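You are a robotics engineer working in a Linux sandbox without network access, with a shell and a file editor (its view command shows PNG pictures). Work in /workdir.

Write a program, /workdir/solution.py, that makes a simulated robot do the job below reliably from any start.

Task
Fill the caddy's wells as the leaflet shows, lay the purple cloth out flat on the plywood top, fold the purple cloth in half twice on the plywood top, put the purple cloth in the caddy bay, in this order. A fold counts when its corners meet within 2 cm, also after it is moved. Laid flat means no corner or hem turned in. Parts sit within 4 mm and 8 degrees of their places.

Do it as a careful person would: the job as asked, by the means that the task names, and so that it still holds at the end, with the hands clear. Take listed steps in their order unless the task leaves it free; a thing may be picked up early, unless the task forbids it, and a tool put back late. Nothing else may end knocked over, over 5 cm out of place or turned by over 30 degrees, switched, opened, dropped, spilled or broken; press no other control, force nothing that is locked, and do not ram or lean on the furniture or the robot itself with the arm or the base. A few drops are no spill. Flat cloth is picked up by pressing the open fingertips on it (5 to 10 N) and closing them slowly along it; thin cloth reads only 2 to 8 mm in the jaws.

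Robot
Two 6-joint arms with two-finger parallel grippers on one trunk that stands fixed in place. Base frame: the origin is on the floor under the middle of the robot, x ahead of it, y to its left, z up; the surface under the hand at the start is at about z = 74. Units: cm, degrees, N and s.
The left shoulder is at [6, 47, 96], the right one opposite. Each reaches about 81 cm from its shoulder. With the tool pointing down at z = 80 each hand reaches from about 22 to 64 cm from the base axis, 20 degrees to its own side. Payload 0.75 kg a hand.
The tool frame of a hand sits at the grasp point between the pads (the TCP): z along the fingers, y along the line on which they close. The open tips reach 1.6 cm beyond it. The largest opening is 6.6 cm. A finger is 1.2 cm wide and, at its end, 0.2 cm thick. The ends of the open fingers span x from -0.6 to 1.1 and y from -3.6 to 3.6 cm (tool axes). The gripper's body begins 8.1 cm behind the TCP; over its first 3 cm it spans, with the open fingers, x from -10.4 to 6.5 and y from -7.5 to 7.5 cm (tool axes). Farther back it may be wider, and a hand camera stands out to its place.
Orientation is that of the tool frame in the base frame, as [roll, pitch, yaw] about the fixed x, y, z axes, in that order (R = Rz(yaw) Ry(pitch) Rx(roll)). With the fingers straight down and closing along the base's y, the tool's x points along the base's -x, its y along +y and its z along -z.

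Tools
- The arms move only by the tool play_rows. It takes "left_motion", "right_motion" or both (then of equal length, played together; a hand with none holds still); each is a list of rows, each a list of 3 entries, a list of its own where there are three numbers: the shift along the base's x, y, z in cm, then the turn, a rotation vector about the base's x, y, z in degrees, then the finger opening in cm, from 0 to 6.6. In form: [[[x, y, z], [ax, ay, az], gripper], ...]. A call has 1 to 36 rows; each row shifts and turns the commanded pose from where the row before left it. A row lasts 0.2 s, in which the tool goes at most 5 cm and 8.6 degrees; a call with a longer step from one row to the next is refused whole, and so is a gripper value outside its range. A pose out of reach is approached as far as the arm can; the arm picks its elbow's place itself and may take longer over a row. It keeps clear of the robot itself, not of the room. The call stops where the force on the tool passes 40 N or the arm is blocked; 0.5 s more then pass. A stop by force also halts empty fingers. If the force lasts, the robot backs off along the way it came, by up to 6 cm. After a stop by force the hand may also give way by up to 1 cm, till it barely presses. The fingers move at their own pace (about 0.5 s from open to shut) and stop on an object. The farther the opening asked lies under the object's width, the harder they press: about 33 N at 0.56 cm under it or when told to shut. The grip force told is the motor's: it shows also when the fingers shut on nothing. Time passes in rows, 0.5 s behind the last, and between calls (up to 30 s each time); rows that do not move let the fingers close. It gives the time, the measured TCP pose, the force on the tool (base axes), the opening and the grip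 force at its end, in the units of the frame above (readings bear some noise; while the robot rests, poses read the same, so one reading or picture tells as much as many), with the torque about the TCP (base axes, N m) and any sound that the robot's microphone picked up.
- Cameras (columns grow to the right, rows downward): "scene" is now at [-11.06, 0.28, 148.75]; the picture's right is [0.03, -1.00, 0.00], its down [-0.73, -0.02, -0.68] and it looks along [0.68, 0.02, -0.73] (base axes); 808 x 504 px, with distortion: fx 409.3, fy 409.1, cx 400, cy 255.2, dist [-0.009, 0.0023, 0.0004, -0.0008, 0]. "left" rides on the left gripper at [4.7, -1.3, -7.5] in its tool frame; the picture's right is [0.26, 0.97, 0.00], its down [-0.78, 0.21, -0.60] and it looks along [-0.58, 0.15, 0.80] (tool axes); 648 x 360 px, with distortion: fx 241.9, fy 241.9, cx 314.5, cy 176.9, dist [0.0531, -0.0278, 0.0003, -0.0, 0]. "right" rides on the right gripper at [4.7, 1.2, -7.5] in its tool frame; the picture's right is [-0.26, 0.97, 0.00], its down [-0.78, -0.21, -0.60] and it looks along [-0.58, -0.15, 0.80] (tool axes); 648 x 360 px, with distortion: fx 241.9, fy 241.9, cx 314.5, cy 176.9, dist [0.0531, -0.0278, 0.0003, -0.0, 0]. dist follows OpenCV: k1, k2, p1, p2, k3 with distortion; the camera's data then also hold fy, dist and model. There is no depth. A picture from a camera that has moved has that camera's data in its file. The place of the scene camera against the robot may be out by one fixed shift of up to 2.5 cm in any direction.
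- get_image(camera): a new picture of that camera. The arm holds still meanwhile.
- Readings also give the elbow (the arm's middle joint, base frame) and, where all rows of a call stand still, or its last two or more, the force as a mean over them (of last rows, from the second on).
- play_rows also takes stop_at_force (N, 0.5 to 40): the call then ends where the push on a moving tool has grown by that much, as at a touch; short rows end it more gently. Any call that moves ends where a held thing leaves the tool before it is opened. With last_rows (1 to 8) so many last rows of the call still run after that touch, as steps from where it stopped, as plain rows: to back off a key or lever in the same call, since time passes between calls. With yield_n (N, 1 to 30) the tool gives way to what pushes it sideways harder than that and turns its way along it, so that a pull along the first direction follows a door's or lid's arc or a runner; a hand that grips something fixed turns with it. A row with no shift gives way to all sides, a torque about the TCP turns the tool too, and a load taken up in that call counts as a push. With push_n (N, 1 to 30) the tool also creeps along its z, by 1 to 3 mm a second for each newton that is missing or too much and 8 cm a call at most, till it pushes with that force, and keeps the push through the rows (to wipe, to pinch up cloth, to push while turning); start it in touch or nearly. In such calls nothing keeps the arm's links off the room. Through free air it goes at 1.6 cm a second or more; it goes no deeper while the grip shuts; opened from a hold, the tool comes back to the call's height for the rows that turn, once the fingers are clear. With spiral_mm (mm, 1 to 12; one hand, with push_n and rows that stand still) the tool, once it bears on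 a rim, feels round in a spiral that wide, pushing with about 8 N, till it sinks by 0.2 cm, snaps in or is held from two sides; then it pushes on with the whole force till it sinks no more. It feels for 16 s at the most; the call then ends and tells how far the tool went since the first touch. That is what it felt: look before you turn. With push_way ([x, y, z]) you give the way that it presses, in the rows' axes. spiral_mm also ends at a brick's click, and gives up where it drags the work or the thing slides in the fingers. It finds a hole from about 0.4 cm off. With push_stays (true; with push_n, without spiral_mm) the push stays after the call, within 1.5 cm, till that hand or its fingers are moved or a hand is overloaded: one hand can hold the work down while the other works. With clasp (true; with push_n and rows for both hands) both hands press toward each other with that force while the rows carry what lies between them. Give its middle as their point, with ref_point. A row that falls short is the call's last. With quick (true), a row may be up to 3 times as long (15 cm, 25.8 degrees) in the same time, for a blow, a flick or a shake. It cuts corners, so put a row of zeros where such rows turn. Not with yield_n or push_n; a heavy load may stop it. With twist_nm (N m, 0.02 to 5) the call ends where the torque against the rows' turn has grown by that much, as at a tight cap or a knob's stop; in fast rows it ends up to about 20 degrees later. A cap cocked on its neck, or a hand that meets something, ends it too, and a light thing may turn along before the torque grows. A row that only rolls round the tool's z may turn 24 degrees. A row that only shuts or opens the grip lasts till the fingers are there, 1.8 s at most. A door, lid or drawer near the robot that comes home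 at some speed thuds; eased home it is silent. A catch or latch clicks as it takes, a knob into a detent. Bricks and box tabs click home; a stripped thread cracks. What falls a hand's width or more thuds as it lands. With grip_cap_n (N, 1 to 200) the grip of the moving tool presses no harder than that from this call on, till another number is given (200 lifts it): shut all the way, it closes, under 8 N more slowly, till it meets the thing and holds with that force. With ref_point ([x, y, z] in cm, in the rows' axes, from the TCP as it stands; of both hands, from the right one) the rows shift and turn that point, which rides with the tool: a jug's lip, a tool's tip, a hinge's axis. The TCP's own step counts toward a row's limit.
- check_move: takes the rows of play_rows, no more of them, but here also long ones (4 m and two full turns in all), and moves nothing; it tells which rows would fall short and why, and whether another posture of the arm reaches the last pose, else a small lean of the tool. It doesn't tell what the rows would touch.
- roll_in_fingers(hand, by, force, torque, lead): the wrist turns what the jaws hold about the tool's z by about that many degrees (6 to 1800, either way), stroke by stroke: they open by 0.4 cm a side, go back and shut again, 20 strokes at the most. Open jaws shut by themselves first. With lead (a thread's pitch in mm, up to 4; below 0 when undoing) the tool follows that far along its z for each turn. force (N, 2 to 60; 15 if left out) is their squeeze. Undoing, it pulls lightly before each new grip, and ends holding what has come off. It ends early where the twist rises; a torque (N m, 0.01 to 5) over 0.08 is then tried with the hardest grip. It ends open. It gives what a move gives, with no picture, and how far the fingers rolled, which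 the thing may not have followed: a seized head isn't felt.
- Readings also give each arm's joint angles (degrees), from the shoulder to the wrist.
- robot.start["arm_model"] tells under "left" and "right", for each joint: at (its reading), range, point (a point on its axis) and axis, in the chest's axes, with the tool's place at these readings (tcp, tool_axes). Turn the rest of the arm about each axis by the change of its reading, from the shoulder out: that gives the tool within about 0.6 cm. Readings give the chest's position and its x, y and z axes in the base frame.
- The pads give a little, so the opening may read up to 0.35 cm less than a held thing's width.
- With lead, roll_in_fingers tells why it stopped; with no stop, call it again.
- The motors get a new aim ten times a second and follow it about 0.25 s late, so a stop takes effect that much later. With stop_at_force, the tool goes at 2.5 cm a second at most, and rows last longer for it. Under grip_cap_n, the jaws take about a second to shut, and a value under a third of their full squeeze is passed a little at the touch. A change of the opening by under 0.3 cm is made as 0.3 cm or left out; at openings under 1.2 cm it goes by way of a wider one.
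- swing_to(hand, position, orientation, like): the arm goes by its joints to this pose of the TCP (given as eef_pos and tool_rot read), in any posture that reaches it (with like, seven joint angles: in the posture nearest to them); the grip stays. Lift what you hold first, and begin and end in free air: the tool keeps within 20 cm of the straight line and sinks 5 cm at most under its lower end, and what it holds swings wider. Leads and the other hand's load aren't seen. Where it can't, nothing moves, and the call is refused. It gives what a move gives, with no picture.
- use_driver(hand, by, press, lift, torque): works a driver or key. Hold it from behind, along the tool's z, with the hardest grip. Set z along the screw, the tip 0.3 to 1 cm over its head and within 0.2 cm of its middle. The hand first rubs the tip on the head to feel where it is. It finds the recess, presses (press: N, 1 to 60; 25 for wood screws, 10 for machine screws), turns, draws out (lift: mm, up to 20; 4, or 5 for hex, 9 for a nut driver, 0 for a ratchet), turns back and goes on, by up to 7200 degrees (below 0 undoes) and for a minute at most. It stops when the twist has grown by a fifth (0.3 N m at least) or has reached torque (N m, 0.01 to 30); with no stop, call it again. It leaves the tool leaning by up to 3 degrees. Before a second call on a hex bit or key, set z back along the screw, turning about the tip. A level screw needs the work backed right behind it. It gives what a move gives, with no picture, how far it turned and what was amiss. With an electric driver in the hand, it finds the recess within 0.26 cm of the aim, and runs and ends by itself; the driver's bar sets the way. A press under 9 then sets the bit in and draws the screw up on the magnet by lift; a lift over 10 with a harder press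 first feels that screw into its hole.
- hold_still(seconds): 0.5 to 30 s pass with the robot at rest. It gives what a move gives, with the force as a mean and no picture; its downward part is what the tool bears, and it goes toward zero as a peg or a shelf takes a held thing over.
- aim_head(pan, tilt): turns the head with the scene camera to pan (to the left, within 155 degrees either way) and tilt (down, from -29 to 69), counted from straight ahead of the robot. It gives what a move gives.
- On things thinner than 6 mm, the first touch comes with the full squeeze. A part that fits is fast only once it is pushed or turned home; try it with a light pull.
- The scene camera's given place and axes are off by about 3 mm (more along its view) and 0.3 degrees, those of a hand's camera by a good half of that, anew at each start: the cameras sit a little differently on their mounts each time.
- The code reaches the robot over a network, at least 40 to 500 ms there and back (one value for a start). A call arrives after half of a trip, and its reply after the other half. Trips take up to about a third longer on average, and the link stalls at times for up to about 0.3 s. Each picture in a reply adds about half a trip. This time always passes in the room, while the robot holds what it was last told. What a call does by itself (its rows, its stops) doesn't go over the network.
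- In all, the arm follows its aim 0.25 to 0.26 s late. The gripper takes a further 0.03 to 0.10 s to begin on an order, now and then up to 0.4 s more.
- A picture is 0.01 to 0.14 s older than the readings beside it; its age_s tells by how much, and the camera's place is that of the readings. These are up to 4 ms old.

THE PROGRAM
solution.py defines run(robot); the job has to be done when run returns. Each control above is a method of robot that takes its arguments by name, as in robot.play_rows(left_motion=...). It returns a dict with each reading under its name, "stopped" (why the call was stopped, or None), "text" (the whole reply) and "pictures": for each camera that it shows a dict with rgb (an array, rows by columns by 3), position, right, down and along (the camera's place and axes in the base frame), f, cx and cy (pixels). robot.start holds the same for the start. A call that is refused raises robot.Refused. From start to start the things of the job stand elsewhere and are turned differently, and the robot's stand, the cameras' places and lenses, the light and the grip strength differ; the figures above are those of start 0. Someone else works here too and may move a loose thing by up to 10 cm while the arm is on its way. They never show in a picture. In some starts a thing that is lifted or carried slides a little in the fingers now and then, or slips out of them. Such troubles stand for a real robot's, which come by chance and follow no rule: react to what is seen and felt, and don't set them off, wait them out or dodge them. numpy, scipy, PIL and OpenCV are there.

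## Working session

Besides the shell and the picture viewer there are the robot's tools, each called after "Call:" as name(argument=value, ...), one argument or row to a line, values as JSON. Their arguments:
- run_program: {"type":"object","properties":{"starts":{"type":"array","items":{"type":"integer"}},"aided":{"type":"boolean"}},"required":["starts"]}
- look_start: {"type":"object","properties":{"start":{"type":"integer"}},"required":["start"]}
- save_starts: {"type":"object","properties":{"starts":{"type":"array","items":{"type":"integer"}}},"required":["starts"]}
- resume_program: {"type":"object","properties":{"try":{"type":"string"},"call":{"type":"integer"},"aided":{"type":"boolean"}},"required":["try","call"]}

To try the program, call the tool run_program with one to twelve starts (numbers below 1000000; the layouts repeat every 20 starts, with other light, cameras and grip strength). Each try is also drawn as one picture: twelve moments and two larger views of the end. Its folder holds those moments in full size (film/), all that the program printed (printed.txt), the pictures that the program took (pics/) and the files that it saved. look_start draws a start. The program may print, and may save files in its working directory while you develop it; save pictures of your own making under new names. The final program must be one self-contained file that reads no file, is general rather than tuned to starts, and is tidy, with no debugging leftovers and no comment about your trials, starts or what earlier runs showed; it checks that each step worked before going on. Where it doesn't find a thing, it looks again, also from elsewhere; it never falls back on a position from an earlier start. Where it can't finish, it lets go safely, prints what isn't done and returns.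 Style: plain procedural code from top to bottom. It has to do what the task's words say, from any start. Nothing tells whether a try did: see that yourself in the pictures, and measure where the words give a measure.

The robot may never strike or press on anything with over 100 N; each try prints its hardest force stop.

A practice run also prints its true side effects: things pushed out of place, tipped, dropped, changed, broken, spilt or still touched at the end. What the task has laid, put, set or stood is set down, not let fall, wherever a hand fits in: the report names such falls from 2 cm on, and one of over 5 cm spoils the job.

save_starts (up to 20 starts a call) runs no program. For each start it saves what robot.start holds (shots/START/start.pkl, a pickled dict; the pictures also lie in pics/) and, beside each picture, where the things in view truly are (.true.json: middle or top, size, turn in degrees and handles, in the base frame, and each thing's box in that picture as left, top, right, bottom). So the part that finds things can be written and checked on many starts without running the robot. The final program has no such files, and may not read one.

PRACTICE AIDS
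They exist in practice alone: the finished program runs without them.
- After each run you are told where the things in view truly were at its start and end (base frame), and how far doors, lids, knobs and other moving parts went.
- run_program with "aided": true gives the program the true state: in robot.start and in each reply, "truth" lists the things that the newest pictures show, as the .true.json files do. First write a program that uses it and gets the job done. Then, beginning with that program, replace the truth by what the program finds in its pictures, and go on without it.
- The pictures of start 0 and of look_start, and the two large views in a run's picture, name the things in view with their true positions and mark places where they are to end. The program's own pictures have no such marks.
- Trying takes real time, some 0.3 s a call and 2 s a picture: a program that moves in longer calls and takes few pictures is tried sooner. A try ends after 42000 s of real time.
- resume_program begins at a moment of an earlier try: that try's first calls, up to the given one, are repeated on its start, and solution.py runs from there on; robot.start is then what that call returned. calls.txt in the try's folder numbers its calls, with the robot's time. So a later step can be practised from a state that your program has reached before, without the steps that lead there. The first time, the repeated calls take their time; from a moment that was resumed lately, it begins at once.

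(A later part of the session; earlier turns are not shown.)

```bash
cd /workdir && grep -E "\] (SEE|lack|FAULT|tuck|lay |SURVEY|place|shoved|arch cost)" runs/070_start243/log.txt | cut -c1-190 | grep -v "arch cost" | head -190
```

```text
[182 297 291] SEE 0.19 25.71 0 open 0.2 top 80.2 [[34.8, 26.8, 74.1], [39.2, 17.9, 74.1], [34.1, 26.3, 77.5], [47.9, 35.4, 74.1]] sides [15.7, 9.9, 10.4, 16.9]
[186 306 321] lay [1.0, 0.0] [47.0, 55.5] [48, 11, 45, 11, 4]
[191 318 367] SEE 0.37 36.24 0 open 0.35 top 77.7 [[44.7, 62.0, 74.4], [34.1, 50.0, 74.1], [54.5, 55.1, 74.1], [65.6, 55.3, 74.1]] sides [21.9, 16.0, 21.0, 11.1]
[195 327 386] lay [-1.0, 0.0] [47.0, 55.5] [45, 9, 38, 19, 12]
[200 338 433] SEE 0.42 34.14 0 open 0.46 top 77.1 [[52.8, 58.4, 74.1], [26.5, 55.5, 74.1], [54.1, 63.4, 74.1], [57.8, 52.6, 74.1]] sides [7.7, 26.5, 28.7, 11.4]
[204 347 456] lay [1.0, 0.0] [47.0, 55.5] [33, 11, 45, 11, 4]
[209 360 501] SEE 0.44 34.88 0 open 0.42 top 77.4 [[37.7, 59.8, 74.2], [33.9, 52.6, 74.1], [53.5, 54.8, 74.1], [61.8, 60.0, 75.0]] sides [24.1, 8.1, 19.7, 9.8]
[209 360 501] lack 92.34 18.76 (array([47.52698333, 63.20776507]), np.float64(22.0)) [0, 0, 0, 0] [0, 0, 0, 0]
[215 376 541] SEE 0.47 30.59 0 open 0.44 top 77.8 [[46.0, 23.0, 74.1], [43.8, 14.9, 74.1], [51.4, 37.0, 74.1], [62.2, 35.4, 76.7]] sides [20.6, 8.4, 23.4, 11.2]
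[215 376 541] lack 86.89 16.51 (array([50.51749844, 27.98205368]), np.float64(-28.0)) [0, 0, 0, 0] [0, 0, 0, 0]
[221 390 568] SEE 0.57 33.55 1 open 0.58 top 77.2 [[30.8, 44.3, 74.1], [28.7, 44.4, 74.1], [37.1, 72.4, 73.4], [48.8, 67.8, 74.8]] sides [29.6, 2.1, 29.2, 12.6]
[221 390 568] lack 38.47 15.61 (array([35.08367123, 58.95994263]), np.float64(-30.0)) [0, 0, 0, 0] [0, 0, 0, 0]
[227 404 601] SEE 0.51 31.87 0 open 0.52 top 77.0 [[45.1, 35.4, 74.1], [42.8, 36.4, 74.1], [59.3, 51.7, 74.1], [69.1, 44.4, 74.7]] sides [25.6, 2.5, 22.5, 12.2]
[227 404 601] lack 96.98 17.31 (array([56.92920626, 43.70303372]), np.float64(24.0)) [0, 0, 0, 0] [0, 0, 0, 0]
[233 417 631] SEE 0.6 35.78 1 open 0.61 top 77.1 [[37.8, 39.0, 74.1], [30.5, 40.8, 74.1], [25.8, 69.1, 74.4], [37.7, 68.7, 74.2]] sides [29.7, 7.5, 28.7, 11.9]
[233 417 631] lack 36.09 13.88 (array([31.3146078 , 54.17532299]), np.float64(1.0)) [0, 0, 0, 0] [0, 0, 0, 0]
[239 430 658] SEE 0.66 35.28 0 open 0.67 top 75.7 [[63.8, 45.2, 74.1], [55.7, 39.6, 74.1], [39.0, 63.3, 74.4], [48.6, 68.8, 74.2]] sides [28.1, 9.8, 29.0, 11.1]
[239 430 658] lack 31.54 10.33 (array([51.85654566, 54.0249282 ]), np.float64(34.0)) [0, 0, 0, 0] [0, 0, 0, 0]
[245 444 689] SEE 0.64 34.77 0 open 0.7 top 75.5 [[42.2, 11.5, 74.1], [32.8, 6.4, 74.1], [17.3, 30.9, 74.2], [27.6, 36.7, 74.2]] sides [29.1, 10.7, 29.0, 11.8]
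[245 444 689] lack 31.76 13.06 (array([29.64018002, 21.13000739]), np.float64(31.0)) [0, 0, 0, 0] [0, 0, 0, 0]
[251 460 729] SEE 0.56 32.06 1 open 0.59 top 77.3 [[70.0, 53.1, 74.1], [65.8, 43.7, 74.1], [45.5, 47.9, 74.2], [46.8, 59.0, 74.2]] sides [23.9, 10.3, 20.7, 11.2]
[251 460 729] lack 75.18 11.69 (array([60.91957023, 52.36143489]), np.float64(-4.0)) [0, 0, 0, 0] [0, 0, 0, 0]
[257 476 765] SEE 0.66 35.61 2 open 0.69 top 75.3 [[50.6, 32.0, 74.1], [56.4, 22.7, 74.1], [32.8, 6.4, 74.1], [26.8, 15.3, 74.2]] sides [29.1, 11.0, 28.7, 10.7]
[257 476 765] lack 57.55 10.33 (array([41.84806234, 18.39171429]), np.float64(35.0)) [0, 0, 0, 0] [0, 0, 0, 0]
[263 489 799] SEE 0.63 34.01 3 open 0.68 top 75.4 [[46.9, 67.0, 74.1], [52.5, 57.8, 74.1], [29.6, 41.8, 74.1], [23.5, 51.1, 74.2]] sides [28.3, 10.8, 27.9, 11.1]
[267 497 815] lay [1.0, 0.0] [47.0, 55.5] [43, 10, 45, 11, 4]
[272 509 849] SEE 0.44 37.05 0 open 0.45 top 77.8 [[48.7, 53.1, 74.1], [67.0, 54.8, 74.1], [56.5, 55.6, 74.1], [30.2, 49.1, 74.1]] sides [18.9, 18.4, 10.5, 27.1]
[272 509 849] lack 67.35 19.72 (array([47.80971794, 50.74781602]), np.float64(-36.0)) [0, 0, 0, 0] [0, 0, 0, 0]
[278 524 885] SEE 0.42 35.64 0 open 0.44 top 78.0 [[54.7, 23.2, 74.1], [72.3, 27.2, 74.1], [62.5, 26.3, 74.1], [38.1, 16.7, 74.1]] sides [17.8, 18.0, 9.8, 26.2]
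[278 524 885] lack 89.03 19.38 (array([55.14471781, 19.49286946]), np.float64(-28.0)) [0, 0, 0, 0] [0, 0, 0, 0]
[284 539 918] SEE 0.42 35.54 1 open 0.46 top 77.4 [[31.9, 55.4, 74.1], [43.9, 69.0, 74.1], [36.0, 62.7, 74.1], [25.9, 38.1, 74.1]] sides [18.3, 18.1, 10.1, 26.6]
[284 539 918] lack 84.96 18.73 (array([30.51948509, 52.74506752]), np.float64(6.0)) [0, 0, 0, 0] [0, 0, 0, 0]
[290 552 958] SEE 0.45 32.46 2 open 0.44 top 77.7 [[52.5, 56.7, 74.1], [61.9, 73.4, 73.0], [62.0, 63.5, 74.1], [60.9, 39.7, 74.1]] sides [19.0, 19.2, 10.0, 23.8]
[294 565 1005] lay [-1.0, 0.0] [47.0, 55.5] [40, 8, 38, 20, 12]
[299 576 1041] SEE 0.31 31.82 0 open 0.29 top 78.5 [[26.2, 53.1, 74.6], [43.4, 57.1, 74.1], [52.9, 50.5, 74.1], [53.5, 51.5, 74.1]] sides [27.4, 17.7, 11.6, 1.2]
[303 589 1084] lay [1.0, 0.0] [47.0, 55.5] [36, 10, 45, 11, 4]
[308 601 1118] SEE 0.36 31.59 0 open 0.33 top 78.0 [[39.0, 52.5, 74.1], [38.0, 58.3, 74.3], [56.0, 55.5, 74.1], [63.8, 52.4, 75.1]] sides [24.8, 5.9, 18.2, 8.5]
[312 614 1164] lay [-1.0, 0.0] [47.0, 55.5] [51, 8, 38, 20, 12]
[317 626 1202] SEE 0.38 33.17 0 open 0.39 top 77.3 [[37.1, 57.3, 75.5], [26.9, 55.5, 74.1], [52.5, 53.1, 74.1], [58.5, 53.2, 75.0]] sides [21.8, 10.5, 25.7, 6.1]
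[317 626 1202] lack 51.44 20.5 (array([44.1224661 , 48.07789149]), np.float64(15.0)) [0, 0, 0, 0] [0, 0, 0, 0]
[323 639 1234] SEE 0.35 30.25 0 open 0.35 top 77.3 [[37.5, 36.8, 75.5], [28.2, 43.0, 74.1], [42.3, 23.0, 74.1], [48.5, 21.8, 75.2]] sides [18.6, 11.3, 24.5, 6.4]
[323 639 1234] lack 106.66 21.98 (array([45.69793411, 38.22109313]), np.float64(32.0)) [0, 0, 0, 0] [0, 0, 0, 0]
[329 654 1264] SEE 0.42 30.96 1 open 0.42 top 77.9 [[59.4, 62.1, 74.6], [46.6, 63.7, 74.2], [65.7, 52.4, 74.3], [69.2, 46.4, 75.2]] sides [18.5, 12.9, 22.2, 7.0]
[329 654 1264] lack 67.65 22.28 (array([56.80903586, 54.42767584]), np.float64(-8.0)) [0, 0, 0, 0] [0, 0, 0, 0]
[335 670 1296] SEE 0.44 32.33 2 open 0.44 top 76.9 [[38.0, 24.2, 74.1], [27.4, 32.0, 74.1], [44.4, 13.4, 74.1], [46.3, 7.0, 75.2]] sides [19.1, 13.2, 25.2, 6.8]
[339 684 1321] lay [1.0, 0.0] [47.0, 55.5] [34, 11, 45, 11, 4]
[344 697 1364] SEE 0.34 32.8 0 open 0.33 top 78.3 [[35.4, 53.5, 74.2], [43.4, 60.9, 74.1], [59.8, 56.6, 74.1], [54.5, 51.5, 74.3]] sides [19.2, 10.9, 17.0, 7.4]
[348 705 1383] lay [-1.0, 0.0] [47.0, 55.5] [49, 8, 38, 19, 12]
[353 717 1419] SEE 0.41 38.54 0 open 0.42 top 77.2 [[26.5, 53.7, 74.7], [49.0, 54.2, 74.1], [65.5, 52.4, 74.1], [52.6, 60.6, 74.3]] sides [27.0, 22.5, 16.6, 15.3]
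[353 717 1419] lack 84.22 20.21 (array([44.97792479, 55.454116  ]), np.float64(38.0)) [0, 0, 0, 0] [0, 0, 0, 0]
[359 732 1456] SEE 0.48 37.13 0 open 0.51 top 77.2 [[23.4, 27.1, 74.4], [44.3, 25.8, 74.1], [58.2, 14.0, 74.1], [50.9, 21.5, 74.1]] sides [28.1, 20.9, 18.2, 10.5]
[359 732 1456] lack 75.57 17.74 (array([41.54298109, 17.16334126]), np.float64(14.0)) [0, 0, 0, 0] [0, 0, 0, 0]
[365 747 1486] SEE 0.61 33.68 0 open 0.64 top 76.3 [[43.4, 63.5, 74.8], [64.4, 61.2, 74.2], [66.9, 39.1, 74.1], [63.1, 46.0, 74.3]] sides [26.4, 21.1, 22.2, 7.9]
[365 747 1486] lack 89.31 15.1 (array([63.59006117, 53.67446937]), np.float64(15.0)) [0, 0, 0, 0] [0, 0, 0, 0]
[371 762 1511] SEE 0.63 33.81 1 open 0.65 top 76.3 [[21.6, 28.6, 74.5], [43.8, 30.5, 74.1], [50.0, 10.2, 74.1], [44.1, 16.1, 74.1]] sides [25.7, 22.3, 21.2, 8.3]
[371 762 1512] lack 88.3 12.9 (array([36.73963313, 22.02847636]), np.float64(-5.0)) [0, 0, 0, 0] [0, 0, 0, 0]
[377 777 1536] SEE 0.69 33.81 2 open 0.7 top 76.5 [[38.9, 51.0, 74.7], [57.9, 61.1, 74.4], [71.9, 48.8, 74.1], [59.2, 47.9, 74.2]] sides [20.5, 21.5, 18.6, 12.7]
[377 777 1536] lack 73.61 11.39 (array([60.59107856, 53.59374611]), np.float64(-41.0)) [0, 0, 0, 0] [0, 0, 0, 0]
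[383 792 1557] SEE 0.67 30.76 3 open 0.71 top 76.6 [[17.6, 25.6, 74.7], [39.7, 30.1, 74.1], [47.9, 12.0, 74.1], [35.1, 16.1, 74.2]] sides [19.9, 22.6, 19.9, 13.4]
[387 802 1571] lay [1.0, 0.0] [47.0, 55.5] [45, 10, 45, 11, 4]
[392 815 1594] SEE 0.34 31.1 0 open 0.36 top 77.3 [[39.6, 54.0, 75.2], [59.6, 55.2, 74.1], [52.7, 60.3, 74.1], [38.3, 50.9, 74.1]] sides [3.5, 20.1, 8.6, 17.2]
[396 823 1612] lay [-1.0, 0.0] [47.0, 55.5] [50, 8, 38, 19, 12]
[401 835 1636] SEE 0.38 31.3 0 open 0.37 top 78.2 [[40.1, 55.7, 74.1], [57.4, 52.2, 74.1], [54.1, 55.9, 74.1], [32.8, 59.8, 74.1]] sides [8.4, 17.7, 5.0, 21.7]
[405 848 1678] lay [1.0, 0.0] [47.0, 55.5] [33, 10, 45, 11, 4]
[410 861 1705] SEE 0.55 36.23 0 open 0.53 top 77.1 [[48.9, 54.4, 74.1], [65.2, 51.8, 74.1], [41.0, 55.5, 74.1], [32.2, 57.2, 74.1]] sides [16.9, 16.5, 24.5, 9.0]
[410 861 1705] lack 87.51 17.05 (array([52.73743436, 54.410912  ]), np.float64(35.0)) [0, 0, 0, 0] [0, 0, 0, 0]
[416 876 1728] SEE 0.64 34.12 0 open 0.68 top 76.9 [[41.0, 35.7, 74.1], [51.1, 13.4, 74.1], [26.7, 16.6, 74.1], [18.1, 18.1, 74.1]] sides [28.9, 24.5, 24.6, 8.7]
[416 876 1728] lack 40.17 12.48 (array([37.16023726, 15.00362156]), np.float64(34.0)) [0, 0, 0, 0] [0, 0, 0, 0]
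[422 890 1748] SEE 0.66 34.02 0 open 0.71 top 76.5 [[41.3, 71.5, 74.1], [51.7, 46.8, 75.8], [27.2, 50.8, 74.1], [18.5, 53.2, 74.1]] sides [29.2, 26.9, 24.9, 9.0]
[422 890 1748] lack 38.03 11.92 (array([37.44657168, 50.71569924]), np.float64(34.0)) [0, 0, 0, 0] [0, 0, 0, 0]
[428 904 1768] SEE 0.59 33.44 1 open 0.61 top 76.8 [[48.9, 37.6, 74.1], [51.4, 13.2, 74.1], [33.4, 26.6, 74.1], [27.0, 33.8, 74.1]] sides [22.2, 24.5, 22.4, 9.6]
[428 904 1768] lack 62.55 14.85 (array([38.00966972, 20.34237661]), np.float64(12.0)) [0, 0, 0, 0] [0, 0, 0, 0]
[434 919 1792] SEE 0.68 35.36 2 open 0.71 top 76.4 [[64.4, 69.9, 74.1], [70.5, 44.0, 75.8], [47.9, 51.7, 74.1], [39.1, 55.1, 74.1]] sides [29.3, 26.7, 23.9, 9.4]
[434 919 1792] lack 35.08 12.59 (array([58.84702249, 50.03781416]), np.float64(29.0)) [0, 0, 0, 0] [0, 0, 0, 0]
[440 934 1815] SEE 0.69 37.6 3 open 0.7 top 76.8 [[48.6, 39.7, 74.1], [56.4, 16.5, 74.1], [32.0, 21.5, 74.1], [23.4, 25.4, 74.1]] sides [29.0, 24.5, 24.9, 9.4]
[444 943 1828] lay [1.0, 0.0] [47.0, 55.5] [47, 10, 45, 11, 4]
[449 956 1859] SEE 0.39 36.65 0 open 0.41 top 76.4 [[67.2, 55.0, 75.1], [43.4, 56.7, 74.1], [30.9, 57.0, 74.1], [44.4, 61.9, 74.1]] sides [23.8, 23.9, 12.5, 14.4]
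[453 963 1876] lay [-1.0, 0.0] [47.0, 55.5] [38, 8, 38, 19, 12]
[458 980 1933] SEE 0.36 34.14 0 open 0.38 top 78.0 [[59.2, 60.1, 74.3], [51.0, 57.0, 74.1], [26.5, 56.0, 74.1], [39.4, 58.1, 74.1]] sides [19.9, 8.8, 24.5, 13.1]
[462 988 1949] lay [1.0, 0.0] [47.0, 55.5] [26, 10, 45, 11, 4]
[467 1001 1981] SEE 0.39 39.29 0 open 0.41 top 77.2 [[66.9, 53.9, 74.4], [49.5, 53.3, 75.8], [27.0, 50.7, 74.1], [43.2, 58.9, 74.1]] sides [24.2, 17.5, 22.7, 18.2]
[467 1001 1981] lack 87.14 20.66 (array([48.41589123, 50.05363744]), np.float64(-45.0)) [0, 0, 0, 0] [0, 0, 0, 0]
[473 1016 2006] SEE 0.4 37.89 0 open 0.42 top 77.2 [[59.8, 20.2, 74.3], [43.3, 19.6, 74.2], [19.8, 16.5, 74.1], [36.1, 25.7, 74.1]] sides [24.3, 16.5, 23.7, 18.7]
[473 1016 2006] lack 61.87 19.81 (array([38.1609817, 13.5026231]), np.float64(-25.0)) [0, 0, 0, 0] [0, 0, 0, 0]
[479 1030 2034] SEE 0.33 31.51 0 open 0.43 top 76.7 [[51.8, 61.1, 75.1], [36.1, 60.2, 74.3], [12.3, 53.2, 73.2], [27.5, 66.1, 74.1]] sides [24.8, 15.7, 24.8, 20.0]
[479 1030 2034] lack 64.54 22.03 (array([32.38424292, 68.87968175]), np.float64(23.0)) [0, 0, 0, 0] [0, 0, 0, 0]
[485 1046 2071] SEE 0.42 40.75 1 open 0.43 top 77.0 [[75.5, 33.7, 74.9], [59.5, 34.5, 74.5], [35.0, 30.5, 74.1], [51.7, 41.7, 74.1]] sides [25.1, 16.0, 24.8, 20.1]
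[485 1046 2071] lack 85.92 19.56 (array([56.43674746, 29.82338953]), np.float64(-44.0)) [0, 0, 0, 0] [0, 0, 0, 0]
[491 1059 2103] SEE 0.43 40.46 2 open 0.46 top 76.1 [[65.5, 59.3, 74.8], [49.9, 58.3, 74.4], [25.4, 54.7, 74.1], [41.4, 68.6, 74.1]] sides [25.8, 15.6, 24.8, 21.2]
[495 1078 2181] lay [1.0, 0.0] [47.0, 55.5] [52, 10, 45, 11, 4]
[500 1091 2230] SEE 0.45 33.36 0 open 0.44 top 78.1 [[43.5, 58.3, 74.8], [34.2, 48.2, 75.4], [52.4, 59.7, 75.0], [63.9, 58.6, 74.1]] sides [20.4, 13.7, 21.5, 11.6]
[504 1104 2274] lay [-1.0, 0.0] [47.0, 55.5] [46, 8, 38, 20, 12]
[509 1116 2316] SEE 0.47 35.35 0 open 0.48 top 78.0 [[43.5, 57.1, 74.1], [27.2, 54.0, 75.4], [50.9, 54.7, 74.1], [62.4, 54.7, 75.0]] sides [19.1, 16.6, 23.7, 11.5]
[513 1124 2332] lay [1.0, 0.0] [47.0, 55.5] [18, 10, 45, 11, 4]
[518 1137 2372] SEE 0.45 36.01 0 open 0.44 top 77.8 [[39.9, 52.7, 74.7], [34.4, 54.3, 74.1], [41.7, 55.5, 77.1], [65.1, 54.6, 76.6]] sides [25.3, 5.8, 8.0, 23.4]
[518 1137 2372] lack 66.25 15.18 (array([51.66087997, 52.09126763]), np.float64(37.0)) [0, 0, 0, 0] [0, 0, 0, 0]
[524 1152 2407] SEE 0.44 33.61 0 open 0.46 top 77.8 [[27.4, 17.6, 74.9], [22.9, 19.8, 74.1], [29.1, 19.1, 76.6], [52.5, 16.1, 76.5]] sides [25.2, 5.1, 6.7, 23.6]
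[524 1152 2407] lack 47.17 21.32 (array([36.05745557, 24.88194237]), np.float64(15.0)) [0, 0, 0, 0] [0, 0, 0, 0]
[530 1166 2445] SEE 0.47 34.91 0 open 0.45 top 77.0 [[35.5, 52.1, 75.1], [30.8, 53.8, 74.1], [37.3, 53.7, 76.4], [60.3, 47.8, 76.5]] sides [25.2, 5.1, 6.9, 23.7]
[530 1166 2445] lack 49.52 20.06 (array([44.2137852 , 58.81154364]), np.float64(9.0)) [0, 0, 0, 0] [0, 0, 0, 0]
[536 1181 2475] SEE 0.46 35.28 1 open 0.45 top 77.2 [[29.8, 17.5, 75.1], [25.0, 17.3, 74.1], [30.7, 19.6, 76.5], [53.3, 26.1, 76.6]] sides [25.1, 4.9, 6.6, 23.5]
[536 1181 2475] lack 47.93 21.31 (array([34.56076919, 27.0951744 ]), np.float64(37.0)) [0, 0, 0, 0] [0, 0, 0, 0]
[542 1195 2505] SEE 0.47 35.1 2 open 0.46 top 76.6 [[37.5, 57.5, 74.8], [32.8, 56.4, 74.1], [38.3, 59.0, 76.1], [61.5, 64.4, 76.5]] sides [25.0, 4.9, 6.4, 23.8]
[546 1209 2556] lay [1.0, 0.0] [47.0, 55.5] [52, 10, 45, 11, 4]
[551 1223 2602] SEE 0.3 28.85 0 open 0.29 top 77.6 [[60.3, 62.3, 76.1], [55.2, 55.8, 76.1], [43.4, 62.0, 75.7], [42.5, 47.5, 76.5]] sides [23.2, 8.3, 13.3, 14.5]
[555 1231 2623] lay [-1.0, 0.0] [47.0, 55.5] [52, 7, 38, 20, 13]
[560 1243 2665] SEE 0.44 35.66 0 open 0.42 top 79.1 [[52.7, 53.5, 77.8], [60.0, 58.1, 74.1], [48.1, 67.7, 74.1], [27.4, 55.9, 76.7]] sides [25.4, 9.4, 15.3, 24.0]
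[564 1252 2681] lay [1.0, 0.0] [47.0, 55.5] [24, 10, 45, 11, 4]
[569 1265 2717] SEE 0.57 36.97 0 open 0.56 top 76.9 [[45.7, 54.4, 74.2], [64.1, 54.3, 74.1], [38.5, 58.0, 74.8], [30.3, 55.1, 76.5]] sides [15.6, 18.4, 25.9, 8.9]
[569 1265 2717] lack 62.07 12.22 (array([49.55089468, 54.70901204]), np.float64(40.0)) [0, 0, 0, 0] [0, 0, 0, 0]
[575 1280 2752] SEE 0.69 34.1 0 open 0.71 top 76.7 [[34.8, 18.0, 75.0], [53.7, 21.0, 74.1], [34.0, 36.0, 74.5], [20.7, 20.6, 76.5]] sides [14.4, 19.2, 24.8, 20.4]
[575 1280 2752] lack 71.35 12.04 (array([37.48938767, 18.5297428 ]), np.float64(-35.0)) [0, 0, 0, 0] [0, 0, 0, 0]
[581 1294 2781] SEE 0.72 34.91 1 open 0.73 top 76.7 [[45.1, 41.8, 74.1], [68.0, 40.3, 74.1], [64.5, 65.3, 74.4], [44.5, 60.2, 76.5]] sides [18.6, 22.9, 25.2, 20.7]
[581 1294 2781] lack 36.25 6.93 (array([55.3034243 , 48.65554925]), np.float64(10.0)) [0, 0, 0, 0] [0, 0, 0, 0]
[587 1309 2810] SEE 0.74 35.42 0 open 0.75 top 76.8 [[31.4, 11.8, 74.4], [55.8, 19.7, 74.1], [41.7, 39.6, 74.4], [25.1, 27.7, 76.5]] sides [17.2, 25.6, 24.4, 20.5]
[587 1309 2810] lack 30.37 6.85 (array([40.33054288, 27.11145422]), np.float64(24.0)) [0, 0, 0, 0] [0, 0, 0, 0]
[593 1323 2838] SEE 0.73 36.5 0 open 0.72 top 76.7 [[44.3, 44.4, 74.2], [68.3, 42.2, 74.1], [63.1, 66.6, 74.5], [45.0, 62.5, 76.5]] sides [18.3, 24.1, 25.0, 18.7]
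[593 1323 2838] lack 66.15 7.08 (array([55.59804962, 50.91840499]), np.float64(10.0)) [0, 0, 0, 0] [0, 0, 0, 0]
[599 1338 2868] SEE 0.75 35.73 1 open 0.76 top 76.8 [[29.5, 9.5, 74.3], [53.9, 18.2, 74.1], [40.3, 38.4, 74.4], [23.5, 27.4, 76.5]] sides [19.0, 25.9, 24.4, 20.2]
[599 1338 2869] lack 29.59 6.03 (array([38.15860244, 25.506298  ]), np.float64(25.0)) [0, 0, 0, 0] [0, 0, 0, 0]
[605 1352 2896] SEE 0.77 37.72 2 open 0.75 top 76.7 [[42.6, 42.9, 74.3], [67.5, 40.9, 74.1], [64.2, 66.0, 74.4], [45.6, 63.8, 76.5]] sides [21.2, 25.0, 25.3, 18.8]
[605 1352 2896] lack 33.61 5.69 (array([55.19899621, 51.11815713]), np.float64(4.0)) [0, 0, 0, 0] [0, 0, 0, 0]
[605 1352 2896] tuck 172.75 [43.96, 54.43] 5.69 goal [45.0, 65.59]
[611 1366 2917] SEE 0.77 0 -1 open 0.77 top 76.7 [[40.1, 44.8, 74.5], [54.2, 24.7, 74.1], [68.1, 46.3, 74.5], [51.9, 57.8, 76.5]] sides [17.7, 24.6, 25.7, 20.0]
[611 1366 2917] tuck 135.83 [43.96, 51.39] 5.83 goal [45.0, 65.59]
[617 1378 2939] SEE 0.81 0 -1 open 0.81 top 76.5 [[33.1, 62.3, 74.3], [38.7, 37.3, 74.1], [61.2, 47.6, 74.1], [50.6, 67.4, 76.5]] sides [18.4, 25.6, 24.7, 22.6]
[617 1378 2939] tuck 24.71 [57.25, 57.72] 6.18 goal [45.0, 65.59]
[623 1392 2959] SEE 0.83 0 -1 open 0.84 top 76.5 [[35.6, 43.7, 74.3], [52.4, 24.2, 74.1], [65.2, 44.6, 74.1], [47.8, 57.4, 76.5]] sides [18.5, 25.7, 24.1, 21.7]
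[623 1392 2959] tuck 54.07 [59.08, 51.64] 5.51 goal [45.0, 65.59]
[629 1404 2980] SEE 0.86 0 -1 open 0.88 top 76.4 [[27.9, 45.6, 74.4], [51.7, 36.8, 74.1], [57.4, 62.9, 74.1], [30.7, 63.5, 76.4]] sides [18.2, 25.4, 26.7, 26.8]
[629 1404 2980] tuck -105.42 [38.97, 38.42] 5.51 goal [45.0, 65.59]
[635 1419 3003] SEE 0.84 0 -1 open 0.86 top 76.4 [[26.0, 39.1, 74.6], [36.6, 16.0, 74.1], [58.4, 31.2, 74.1], [39.1, 50.0, 76.4]] sides [17.1, 25.4, 26.6, 27.0]
[635 1419 3003] tuck -149.43 [28.31, 26.55] 6.01 goal [45.0, 65.59]
[641 1432 3023] SEE 0.93 0 -1 open 0.95 top 76.7 [[44.2, 55.8, 74.1], [43.8, 30.5, 74.1], [70.5, 29.3, 74.1], [66.9, 56.3, 76.4]] sides [22.8, 25.3, 26.7, 27.3]
[641 1432 3023] tuck 153.6 [40.78, 50.2] 4.5 goal [45.0, 65.59]
[647 1445 3041] SEE 0.89 0 -1 open 0.91 top 76.5 [[41.8, 54.8, 74.6], [28.4, 32.9, 74.1], [52.7, 21.5, 74.1], [59.9, 47.8, 76.5]] sides [19.5, 25.7, 26.8, 27.4]
[647 1445 3041] tuck 149.19 [33.12, 46.6] 5.32 goal [45.0, 65.59]
[653 1457 3058] SEE 0.92 0 -1 open 0.93 top 76.5 [[53.7, 58.5, 74.1], [36.3, 39.4, 74.1], [56.6, 22.0, 74.1], [70.5, 45.2, 76.5]] sides [21.6, 25.8, 26.7, 27.2]
[653 1457 3058] tuck 129.18 [44.32, 53.46] 4.46 goal [45.0, 65.59]
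[659 1469 3077] SEE 0.89 0 -1 open 0.88 top 76.5 [[53.7, 60.6, 74.6], [28.2, 59.3, 74.1], [34.3, 33.3, 74.1], [59.0, 43.9, 76.5]] sides [17.6, 25.5, 26.7, 27.0]
[659 1469 3077] tuck 97.2 [41.81, 64.5] 5.66 goal [45.0, 65.59]
[663 1479 3101] shoved [-0.81, 0.48, 0.0] [-0.46, -0.13] [1.05, -1.97, -0.43]
[673 1496 3139] SEE 0.96 41.46 3 open 0.97 top 76.5 [[53.7, 65.2, 74.1], [25.9, 59.5, 74.1], [30.4, 30.7, 74.1], [56.4, 37.7, 76.5]] sides [27.7, 28.4, 29.1, 27.0]
[675 1499 3141] FAULT 3 0.08 [0, 0, 0, 0] [0, 0, 0, 0]
[687 1521 3174] SEE 0.95 40.9 3 open 0.96 top 76.5 [[54.2, 65.9, 74.1], [26.6, 60.4, 74.1], [31.4, 31.9, 74.1], [57.1, 38.9, 76.5]] sides [27.3, 28.1, 28.9, 26.7]
[689 1524 3176] FAULT 0 0.61 [0, 0, 0, 1] [0, 0, 0, 1]
[691 1530 3181] FAULT 2 1.36 [1, 0, 0, 1] [0, 0, 0, 1]
[691 1530 3181] tuck -34.0 [60.63, 37.57] 0.0 goal [45.0, 65.59]
[697 1545 3202] SEE 0.93 0 -1 open 0.94 top 76.5 [[44.3, 55.0, 74.1], [26.6, 33.3, 74.1], [47.5, 14.3, 74.1], [63.2, 35.7, 76.5]] sides [27.1, 28.0, 28.2, 26.6]
[697 1545 3202] tuck 5.0 [67.66, 36.85] 0.0 goal [45.0, 65.59]
[703 1558 3222] SEE 0.96 0 -1 open 0.96 top 76.4 [[39.8, 60.9, 74.1], [39.2, 33.0, 74.1], [68.1, 31.6, 74.1], [67.0, 58.5, 76.4]] sides [27.4, 27.9, 28.9, 27.0]
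[703 1558 3222] tuck 43.0 [69.54, 61.15] 0.0 goal [45.0, 65.59]
[709 1569 3239] SEE 0.95 0 -1 open 0.96 top 76.4 [[25.3, 59.8, 74.5], [34.9, 33.0, 74.1], [62.3, 40.9, 74.1], [52.4, 65.7, 76.4]] sides [27.8, 28.5, 28.5, 26.8]
[709 1569 3239] tuck 63.0 [53.74, 69.32] 0.0 goal [45.0, 65.59]
[715 1582 3256] SEE 0.96 0 -1 open 0.98 top 76.4 [[26.2, 43.1, 74.4], [45.5, 22.6, 74.1], [67.6, 41.2, 74.1], [48.3, 59.8, 76.4]] sides [27.8, 28.2, 28.9, 26.9]
[715 1582 3256] tuck 87.0 [48.36, 63.25] 0.0 goal [45.0, 65.59]
[721 1595 3278] shoved [-0.84, 0.81, 0.0] [-0.45, -0.19] [0.93, -1.36, -0.65]
[744 1631 3335] SEE 0.97 40.86 0 open 1.0 top 75.2 [[26.7, 46.4, 74.4], [46.4, 25.4, 74.1], [68.2, 44.7, 74.1], [48.2, 65.7, 75.2]] sides [28.9, 28.8, 29.1, 29.0]
[746 1634 3337] FAULT 2 0.34 [1, 0, 0, 1] [0, 0, 0, 1]
[755 1651 3368] SEE 0.98 41.04 0 open 1.0 top 75.0 [[27.1, 48.4, 74.4], [46.2, 27.1, 74.1], [68.4, 45.9, 74.1], [48.9, 67.6, 75.0]] sides [29.1, 28.6, 29.1, 29.2]
[757 1655 3370] FAULT 1 0.52 [1, 0, 1, 1] [0, 0, 1, 1]
[768 1676 3402] SEE 0.95 40.19 0 open 0.96 top 75.3 [[28.9, 48.4, 74.3], [48.5, 27.6, 74.1], [69.2, 45.5, 74.2], [50.6, 67.1, 75.0]] sides [28.7, 28.6, 27.4, 28.5]
[770 1680 3404] FAULT 0 1.19 [1, 1, 1, 1] [0, 1, 1, 1]
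[770 1680 3404] tuck -94.0 [48.25, 26.47] 0.0 goal [45.0, 65.59]
[776 1693 3425] SEE 0.97 0 -1 open 0.98 top 75.0 [[23.7, 51.1, 74.3], [27.5, 22.6, 74.2], [55.6, 25.7, 74.3], [52.4, 54.3, 75.0]] sides [28.9, 28.8, 28.3, 28.8]
[776 1693 3425] tuck -128.0 [27.25, 22.02] 0.0 goal [45.0, 65.59]
[782 1705 3442] SEE 0.97 0 -1 open 0.99 top 75.3 [[41.8, 58.9, 74.4], [30.8, 32.0, 74.2], [56.8, 21.1, 74.2], [68.3, 47.3, 75.3]] sides [28.9, 29.1, 28.2, 28.6]
[782 1705 3442] tuck -158.0 [30.46, 32.05] 0.0 goal [45.0, 65.59]
[788 1716 3458] SEE 0.94 0 -1 open 0.95 top 75.7 [[53.1, 66.2, 74.1], [33.0, 46.0, 74.2], [52.5, 25.6, 74.2], [71.8, 46.2, 75.2]] sides [27.4, 28.5, 28.2, 28.2]
[788 1716 3458] tuck -181.0 [32.49, 46.16] 0.0 goal [45.0, 65.59]
[794 1731 3479] SEE 0.95 0 -1 open 0.96 top 75.3 [[53.9, 49.8, 74.1], [25.6, 47.3, 74.2], [26.8, 19.0, 74.1], [55.4, 21.7, 75.3]] sides [28.2, 28.4, 28.3, 28.8]
[794 1731 3480] tuck -221.0 [24.95, 48.33] 0.0 goal [45.0, 65.59]
[800 1744 3496] SEE 0.92 0 -1 open 0.94 top 75.6 [[67.2, 43.7, 74.1], [40.4, 53.5, 74.2], [29.3, 27.1, 74.1], [56.3, 18.5, 75.2]] sides [27.5, 28.5, 28.6, 28.4]
[800 1744 3496] tuck -247.0 [40.38, 54.42] 0.0 goal [45.0, 65.59]
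[806 1755 3511] SEE 0.97 0 -1 open 0.99 top 75.3 [[69.6, 47.9, 74.1], [47.2, 66.3, 74.2], [28.4, 44.4, 74.1], [50.8, 26.1, 75.3]] sides [28.8, 29.0, 28.9, 28.9]
[806 1755 3511] tuck -265.0 [47.35, 67.01] 0.0 goal [45.0, 65.59]
[812 1768 3530] shoved [-0.98, 0.74, 0.0] [-0.28, -0.26] [0.96, -1.85, -0.52]
```

```bash
cd /workdir && cat t131.py; python3 t131.py 070 066; grep -n "def _flaps" -A22 src/dev.py
```

```text
# fold 2: corner-to-corner length of the strip (lower, upper layer) stage by stage
import re,ast,glob,sys,numpy as np
from t71 import arr
for d in sorted(sum([glob.glob('runs/%s_start*'%r) for r in sys.argv[1:]],[])):
    L=open(d+'/log.txt').read().split('\n')
    k=[i for i,l in enumerate(L) if 'GAPS fold2' in l]
    if not k: continue
    k=k[-1];j=[i for i,l in enumerate(L[:k]) if 'GAPS fold1' in l][-1]
    f=arr(L[j]);o=np.argsort(f[:,1])
    flat=arr([l for l in L[:j] if 'GAPS flat' in l][-1])
    r=sorted(o[:2],key=lambda i:-flat[i,0]);l_=sorted(o[2:],key=lambda i:-flat[i,0])
    S={'flat':flat,'fold1':f}
    for l in L[j:k]:
        if 'GAPS shoved' in l: S['shoved']=arr(l)
        if '] overhang' in l: ov=l.split()[4:]
        m=re.search(r'FLAPS (open|shut) left tip (\[.*?\]) hold ([\d.]+) (.*) top',l)
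        if m: S[m[1]]=np.array([ast.literal_eval(v) for k_,v in re.findall(r'([A-D])(\[.*?\])',m[4])])+[0,0,74.1]
    c=arr(L[k])
    print(d[-3:],' | '.join('%s %.1f %.1f z %4.1f %4.1f'%(s,*np.linalg.norm((v[l_]-v[r])[:,:2],axis=1),*(v[l_,2]-74.1)) for s,v in S.items()),'| lead',(c[r,1]-c[l_,1]).round(1),'z',(c[l_,2]-74.1).round(1),ov)
220 flat 28.5 29.3 z  0.1  0.1 | fold1 28.8 29.4 z  0.5  0.0 | shoved 29.0 29.4 z  0.4 -0.3 | open 29.0 29.4 z  0.4 -0.3 | shut 28.8 29.4 z  0.5  0.0 | lead [-0.1 -0.1] z [0.3 0.9] ['2.41', '-5.4', 'seen', '2.09']
222 flat 28.6 29.1 z  0.0  0.2 | fold1 28.6 29.6 z  0.3  0.0 | shoved 28.7 29.5 z  0.3 -0.4 | open 28.7 29.5 z  0.3 -0.4 | shut 27.3 28.7 z  0.2 -0.3 | lead [0.6 0.5] z [0.9 1.8] ['2.1', '-0.49', 'seen', '2.16']
223 flat 28.4 29.5 z  0.1  0.0 | fold1 28.7 29.8 z  0.3  0.0 | shoved 28.8 29.6 z  0.2 -0.7 | open 28.8 29.6 z  0.2 -0.7 | shut 28.9 29.8 z  0.5  0.2 | lead [1.3 0.4] z [0.  0.4] ['1.96', '0.21', 'seen', '1.86']
224 flat 29.2 29.5 z  0.0  0.0 | fold1 29.2 29.9 z  0.1  0.0 | shoved 29.2 29.7 z  0.1 -0.7 | open 29.2 29.7 z  0.1 -0.7 | shut 29.3 29.9 z  0.4  0.3 | lead [0.8 1.1] z [1.3 1.5] ['1.81', '-1.63', 'seen', '1.67']
226 flat 29.4 29.5 z  0.1  0.1 | fold1 29.7 29.5 z  0.3  0.0 | shoved 29.6 29.3 z -0.1 -0.6 | open 29.6 29.3 z -0.1 -0.6 | shut 29.8 29.5 z  0.1 -0.2 | lead [0.9 0.7] z [0.1 0.5] ['2.17', '-1.04', 'seen', '1.99']
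230 flat 29.3 29.4 z  0.0  0.8 | fold1 29.3 29.7 z  0.2  0.0 | shoved 29.2 29.7 z  0.3 -0.3 | open 29.2 29.7 z  0.3 -0.3 | shut 28.2 29.0 z  0.2  0.0 | lead [-0.5 -0.5] z [1.1 1.4] ['2.11', '-0.06', 'seen', '2.0']
231 flat 28.3 29.3 z  0.5  0.5 | fold1 28.9 29.6 z  0.6  0.0 | shoved 28.9 29.2 z  0.3 -0.9 | open 28.9 29.2 z  0.3 -0.9 | shut 28.9 29.6 z  0.8 -0.4 | lead [0.4 0.5] z [0.4 1.1] ['2.09', '-1.25', 'seen', '1.95']
232 flat 29.2 29.5 z  0.0  0.3 | fold1 29.1 29.5 z  0.3  0.0 | shoved 29.3 29.7 z  0.2 -0.1 | open 29.3 29.8 z  0.2 -0.1 | shut 28.4 28.9 z  0.2  0.0 | lead [-0.3 -0.5] z [0.3 0.7] ['1.94', '-2.5', 'seen', '2.2']
233 flat 28.6 29.1 z  0.0  0.3 | fold1 29.0 29.3 z  0.1  0.0 | shoved 29.2 29.3 z -0.2 -0.6 | open 29.1 29.3 z -0.2 -0.6 | shut 29.2 29.5 z  0.0  0.0 | lead [1.1 0.7] z [0.4 1. ] ['2.04', '-2.86', 'seen', '1.66']
236 flat 28.1 29.2 z  0.2  0.0 | fold1 28.0 29.2 z  0.8  0.0 | shoved 28.1 29.1 z  0.5 -0.8 | open 28.1 29.2 z  0.5 -0.8 | shut 28.0 29.5 z  1.6  0.2 | lead [0.6 0.3] z [0.1 0.4] ['1.86', '-2.36', 'seen', '1.72']
239 flat 28.6 29.5 z  0.0  0.3 | fold1 28.3 29.5 z  0.3  0.0 | shoved 28.4 29.7 z  0.4 -0.1 | open 28.4 29.7 z  0.4 -0.1 | shut 27.9 29.3 z  0.4 -0.1 | lead [-0.2 -0.5] z [1.1 1.7] ['2.07', '-2.69', 'seen', '2.02']
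240 flat 29.2 29.1 z  0.0  0.1 | fold1 28.9 29.3 z  0.1  0.0 | shoved 29.0 29.5 z  0.1  0.0 | open 29.0 29.5 z  0.1  0.0 | shut 28.7 29.3 z  0.3  0.0 | lead [0.6 0.2] z [0.5 1.2] ['1.72', '-1.68', 'seen', '2.05']
241 flat 29.3 29.3 z  0.0  0.3 | fold1 29.3 29.4 z  0.1  0.0 | shoved 29.4 29.5 z  0.0 -0.2 | open 29.4 29.4 z  0.0 -0.2 | shut 28.9 29.1 z  0.0 -0.1 | lead [ 0.1 -0.4] z [1.1 1.3] ['2.05', '-4.27', 'seen', '2.07']
242 flat 29.2 29.4 z  0.6  0.1 | fold1 29.6 29.5 z  0.7  0.0 | shoved 29.6 29.4 z  0.4 -0.7 | open 29.6 29.4 z  0.4 -0.7 | shut 29.0 29.3 z  1.1  0.4 | lead [1.3 1.3] z [0.  0.9] ['2.06', '-0.78', 'seen', '2.02']
244 flat 28.9 29.0 z  0.0  1.5 | fold1 29.5 29.7 z  0.1  0.0 | shoved 29.4 29.1 z -0.4 -1.3 | open 29.4 29.1 z -0.4 -1.3 | shut 29.6 29.8 z  0.1  0.0 | lead [ 0.1 -0.5] z [0.8 1.6] ['1.92', '-0.81', 'seen', '1.98']
246 flat 29.0 29.4 z  0.0  0.0 | fold1 28.8 29.5 z  0.3  0.0 | shoved 29.0 29.6 z -0.1 -0.5 | open 29.0 29.6 z -0.1 -0.5 | shut 29.1 29.7 z  0.5  0.0 | lead [1.1 1.1] z [0.3 0.5] ['2.18', '-0.33', 'seen', '2.14']
247 flat 29.5 29.1 z  0.0  0.0 | fold1 29.3 29.5 z  0.1  0.0 | shoved 29.4 29.6 z -0.2 -0.4 | open 29.4 29.6 z -0.2 -0.4 | shut 29.1 29.4 z  0.7  0.5 | lead [ 0.4 -0.3] z [0.4 0.7] ['2.06', '-1.17', 'seen', '1.88']
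248 flat 28.6 29.1 z  0.2  0.2 | fold1 29.1 29.6 z  0.6  0.0 | shoved 29.1 29.4 z  0.4 -0.4 | open 29.1 29.4 z  0.4 -0.4 | shut 28.7 29.1 z  0.5 -0.1 | lead [0.5 0. ] z [0.6 1.1] ['2.04', '-1.0', 'seen', '2.18']
249 flat 28.8 28.9 z  0.4  0.1 | fold1 29.0 29.1 z  0.5  0.0 | shoved 29.0 29.2 z  0.5  0.0 | open 29.0 29.2 z  0.5  0.0 | shut 28.4 28.8 z  0.8  0.0 | lead [-1.7 -1. ] z [0.3 1.9] ['2.35', '-2.62', 'seen', '2.17']
250 flat 28.8 29.0 z  0.3  0.0 | fold1 28.7 29.5 z  0.5  0.0 | shoved 28.6 29.0 z  0.3 -1.0 | open 28.6 29.0 z  0.3 -1.0 | shut 28.7 29.4 z  1.0  0.1 | lead [-0.9 -0.6] z [1.  2.2] ['2.12', '-2.23', 'seen', '2.2']
251 flat 29.2 29.5 z  0.2  0.1 | fold1 29.2 29.8 z  0.7  0.0 | shoved 29.2 29.8 z  0.4 -0.4 | open 29.2 29.8 z  0.4 -0.4 | shut 28.7 29.4 z  0.6 -0.1 | lead [-0.5 -0.8] z [0.2 1. ] ['2.26', '-0.58', 'seen', '2.02']
120:def _flaps(job, tag, hands, yaw, look=False):
121-    if look:
122-        for h in hands: hand_look(job, h)
123-        scene_look(job)
124-    c = _corners(job)
125-    if c is None: return
126-    for h in hands:
127-        tip = fingertips(job, h)
128-        local = np.c_[turned(c[:, :2] - tip[:2], -yaw), c[:, 2] - 74.1]
129-        near = np.argsort(np.linalg.norm(local[:, :2], axis=1))[:2] if len(hands) > 1 else range(4)
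130-        note('FLAPS', tag, h, 'tip', tip.round(1), 'hold', job[h]['opening'], ' '.join('%s%s' % ('ABCD'[k], local[k].round(1).tolist()) for k in sorted(near)), 'top', job['robot'].truth['purple cloth']['top_z'])
131-
132-
133-def _corner_truth(job, xy):
134-    c = _corners(job)
135-    if c is None: return
136-    k = np.argmin(np.linalg.norm(c[:, :2] - xy, axis=1))
137-    note('   true', 'ABCD'[k], 'off %.2f high %.1f' % (np.linalg.norm(c[k, :2] - xy), c[k, 2] - 74.1), c[k, :2] - xy)
138-
139-
140-def _curling(job, edge):
141-    hand_look(job, 'left')
142-    c = _corners(job)
```

```bash
cd /workdir && for s in 249 250 242 246; do echo == $s; awk '/GAPS fold1/{n=NR} {L[NR]=$0} /GAPS fold2/{for(i=n;i<=NR;i++) print L[i]}' runs/070_start$s/log.txt | grep -E "GAPS|FLAPS|overhang|blocked|easiest|felt|carried|STOPPED" | cut -c1-250; done
```

```text
== 249
[413 893 1494] GAPS fold1 [29.1, 29.0, 0.9, 1.1, 29.0, 29.1] [[42.1, 39.2, 74.1], [41.7, 10.1, 74.3], [42.1, 10.2, 75.3], [42.8, 39.2, 74.6]] top 75.4
[420 913 1516] felt 0.35
[424 921 1524] overhang 2.35 -2.62 seen 2.17
[424 921 1524] GAPS shoved [29.2, 29.0, 0.9, 1.1, 29.0, 29.2] [[42.3, 70.0, 74.1], [41.5, 40.8, 74.3], [41.9, 41.0, 75.3], [43.0, 70.0, 74.6]] top 75.4
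[424 921 1524] easiest 3.5 (3.5, 70, 20)
[430 929 1530] FLAPS open left tip [37.9, 68.8, 74.7] hold 6.15 A[4.3, 1.4, 0.0] B[4.9, -27.8, 0.2] C[5.3, -27.6, 1.2] D[5.0, 1.4, 0.5] top 75.4
[430 929 1530] blocked 0.42
[434 935 1539] FLAPS shut left tip [38.0, 69.2, 74.5] hold 0.22 A[4.6, 0.6, 0.0] B[4.8, -28.2, 0.2] C[5.2, -27.9, 1.2] D[5.3, 0.5, 0.8] top 75.4
[435 938 1544] carried [([38.0, 67.6, 76.0], 0.22)]
[436 940 1549] carried [([37.9, 64.6, 77.6], 0.22)]
[437 944 1558] carried [([37.6, 60.5, 77.7], 0.22)]
[438 945 1562] carried [([37.5, 54.8, 77.5], 0.22)]
[439 947 1566] carried [([37.1, 48.6, 76.6], 0.22)]
[440 949 1571] carried [([36.9, 44.1, 76.0], 0.22)]
[443 951 1578] FLAPS laid 2 left tip [36.8, 42.2, 75.6] hold 0.22 A[4.5, -1.0, 2.3] B[4.7, -1.7, 0.0] C[4.6, -1.8, 0.8] D[4.9, -0.0, 0.5] top 76.4
[448 959 1589] GAPS fold2 [2.1, 1.8, 1.8, 0.5, 1.7, 1.8] [[41.4, 41.2, 76.0], [41.5, 40.2, 74.1], [41.4, 40.3, 74.6], [41.8, 42.0, 74.4]] top 76.0
== 250
[734 1583 2755] GAPS fold1 [0.8, 0.9, 28.7, 29.5, 29.4, 28.8] [[42.0, 4.2, 74.6], [41.4, 4.1, 74.1], [41.4, 33.6, 74.1], [41.4, 32.9, 74.6]] top 75.4
[741 1603 2792] felt 0.34
[745 1610 2808] overhang 2.12 -2.23 seen 2.2
[745 1610 2808] GAPS shoved [0.8, 1.4, 28.6, 29.0, 29.0, 28.6] [[41.7, 36.9, 74.6], [41.1, 36.9, 74.1], [42.0, 65.9, 73.1], [42.1, 65.5, 74.4]] top 75.3
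[745 1610 2808] easiest 2.0 (2.0, 75, 20)
[751 1619 2815] FLAPS open left tip [37.5, 64.4, 75.1] hold 5.98 A[5.3, -27.3, 0.5] B[4.7, -27.3, 0.0] C[4.4, 1.7, -1.0] D[4.5, 1.3, 0.3] top 75.3
[751 1619 2815] blocked -0.16
[754 1627 2837] FLAPS shut left tip [37.6, 64.9, 74.5] hold 0.27 A[5.2, -27.8, 0.5] B[4.6, -27.8, 0.0] C[4.1, 1.6, 0.1] D[4.4, 0.9, 1.0] top 75.5
[755 1630 2845] carried [([37.5, 63.3, 75.9], 0.27)]
[756 1632 2853] carried [([37.2, 60.5, 77.5], 0.27)]
[757 1635 2864] carried [([37.1, 56.3, 77.7], 0.27)]
[758 1637 2869] carried [([37.0, 50.4, 77.2], 0.27)]
[759 1639 2875] carried [([36.7, 44.7, 76.5], 0.27)]
[760 1641 2880] carried [([36.6, 40.0, 75.8], 0.27)]
[763 1642 2889] FLAPS laid 2 left tip [36.4, 38.1, 75.3] hold 0.27 A[4.9, -2.1, 0.6] B[4.7, -1.9, 0.0] C[4.4, -0.7, 2.7] D[4.7, -1.3, 0.8] top 76.8
[768 1651 2903] GAPS fold2 [0.6, 1.3, 1.0, 2.3, 1.9, 1.2] [[41.3, 35.8, 74.6], [41.1, 36.0, 74.1], [40.8, 36.6, 76.3], [41.2, 36.7, 75.1]] top 76.3
== 242
[558 1173 1673] GAPS fold1 [29.5, 29.6, 0.9, 0.5, 29.7, 29.4] [[41.6, 45.8, 74.1], [41.7, 16.3, 74.1], [42.0, 16.1, 74.4], [42.2, 45.7, 74.8]] top 75.2
[565 1193 1701] felt 0.42
[569 1200 1716] overhang 2.06 -0.78 seen 2.02
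[569 1200 1716] GAPS shoved [29.4, 29.6, 1.2, 0.4, 29.5, 29.5] [[41.6, 77.0, 73.4], [41.9, 47.6, 74.1], [42.2, 47.5, 74.4], [42.0, 77.1, 74.5]] top 75.0
[569 1200 1716] easiest 8.0 (8.0, 55, 20)
[575 1209 1723] FLAPS open left tip [37.2, 74.5, 74.6] hold 5.97 A[4.4, 2.6, -0.7] B[5.1, -26.8, 0.0] C[5.4, -26.9, 0.3] D[4.8, 2.7, 0.4] top 75.0
[575 1209 1723] blocked -0.05
[578 1213 1730] FLAPS shut left tip [37.1, 75.8, 74.7] hold 0.25 A[4.6, 1.5, 0.4] B[5.3, -27.8, 0.0] C[5.6, -27.9, 0.3] D[5.3, 1.1, 1.1] top 75.7
[579 1216 1734] carried [([36.9, 74.2, 76.0], 0.25)]
[580 1218 1741] carried [([36.8, 71.3, 77.5], 0.25)]
[581 1222 1753] carried [([36.9, 67.2, 77.9], 0.25)]
[582 1224 1761] carried [([37.0, 61.3, 77.5], 0.25)]
[583 1226 1767] carried [([36.5, 55.3, 76.7], 0.25)]
[584 1228 1771] carried [([36.5, 50.8, 76.0], 0.25)]
[588 1231 1784] FLAPS laid 2 left tip [36.8, 48.7, 75.5] hold 0.25 A[4.5, -1.5, 2.3] B[5.3, -0.7, 0.0] C[5.6, -0.7, 0.1] D[4.7, -2.1, 0.3] top 76.8
[593 1241 1795] GAPS fold2 [1.7, 1.4, 1.0, 0.4, 1.8, 1.4] [[41.4, 46.7, 75.0], [42.0, 48.0, 74.1], [42.4, 47.9, 74.2], [41.8, 46.6, 74.1]] top 76.0
== 246
[378 900 1481] GAPS fold1 [0.5, 0.7, 29.5, 28.8, 29.1, 29.2] [[41.4, 26.8, 74.1], [41.7, 26.5, 74.4], [42.2, -2.3, 74.6], [42.0, -2.7, 74.1]] top 75.2
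[385 922 1511] felt 0.4
[389 932 1527] overhang 2.18 -0.33 seen 2.14
[389 932 1527] GAPS shoved [0.5, 0.6, 29.6, 29.0, 29.2, 29.4] [[41.4, 56.9, 73.6], [41.7, 56.7, 74.0], [42.0, 27.7, 74.6], [41.9, 27.3, 74.1]] top 75.1
[389 932 1527] easiest 0.0 (0.0, 75, 0)
[395 942 1534] FLAPS open left tip [36.5, 54.5, 75.0] hold 6.0 A[4.8, 2.5, -0.5] B[5.1, 2.3, -0.1] C[5.6, -26.7, 0.5] D[5.5, -27.1, 0.0] top 75.1
[395 942 1534] blocked 0.01
[398 951 1551] FLAPS shut left tip [36.5, 55.2, 74.4] hold 0.3 A[4.7, 1.9, 0.0] B[5.3, 1.7, 0.5] C[5.6, -27.4, 0.5] D[5.5, -27.8, 0.0] top 75.1
[399 955 1556] carried [([36.4, 53.6, 76.0], 0.3)]
[400 957 1563] carried [([36.4, 50.7, 77.6], 0.3)]
[401 960 1571] carried [([36.5, 46.5, 77.7], 0.3)]
[402 962 1575] carried [([36.4, 40.7, 77.4], 0.3)]
[403 964 1580] carried [([36.4, 34.6, 76.6], 0.3)]
[404 966 1585] carried [([36.3, 30.1, 76.0], 0.3)]
[407 968 1594] FLAPS laid 2 left tip [36.4, 28.0, 75.5] hold 0.3 A[4.8, -1.7, 2.4] B[5.0, -1.7, 1.1] C[5.7, -0.6, 0.4] D[5.6, -0.9, 0.0] top 76.8
[412 978 1607] GAPS fold2 [0.6, 0.4, 1.4, 1.2, 1.7, 0.9] [[41.2, 26.0, 74.6], [41.7, 26.3, 74.4], [42.1, 27.4, 74.4], [42.0, 27.1, 74.1]] top 76.3
```

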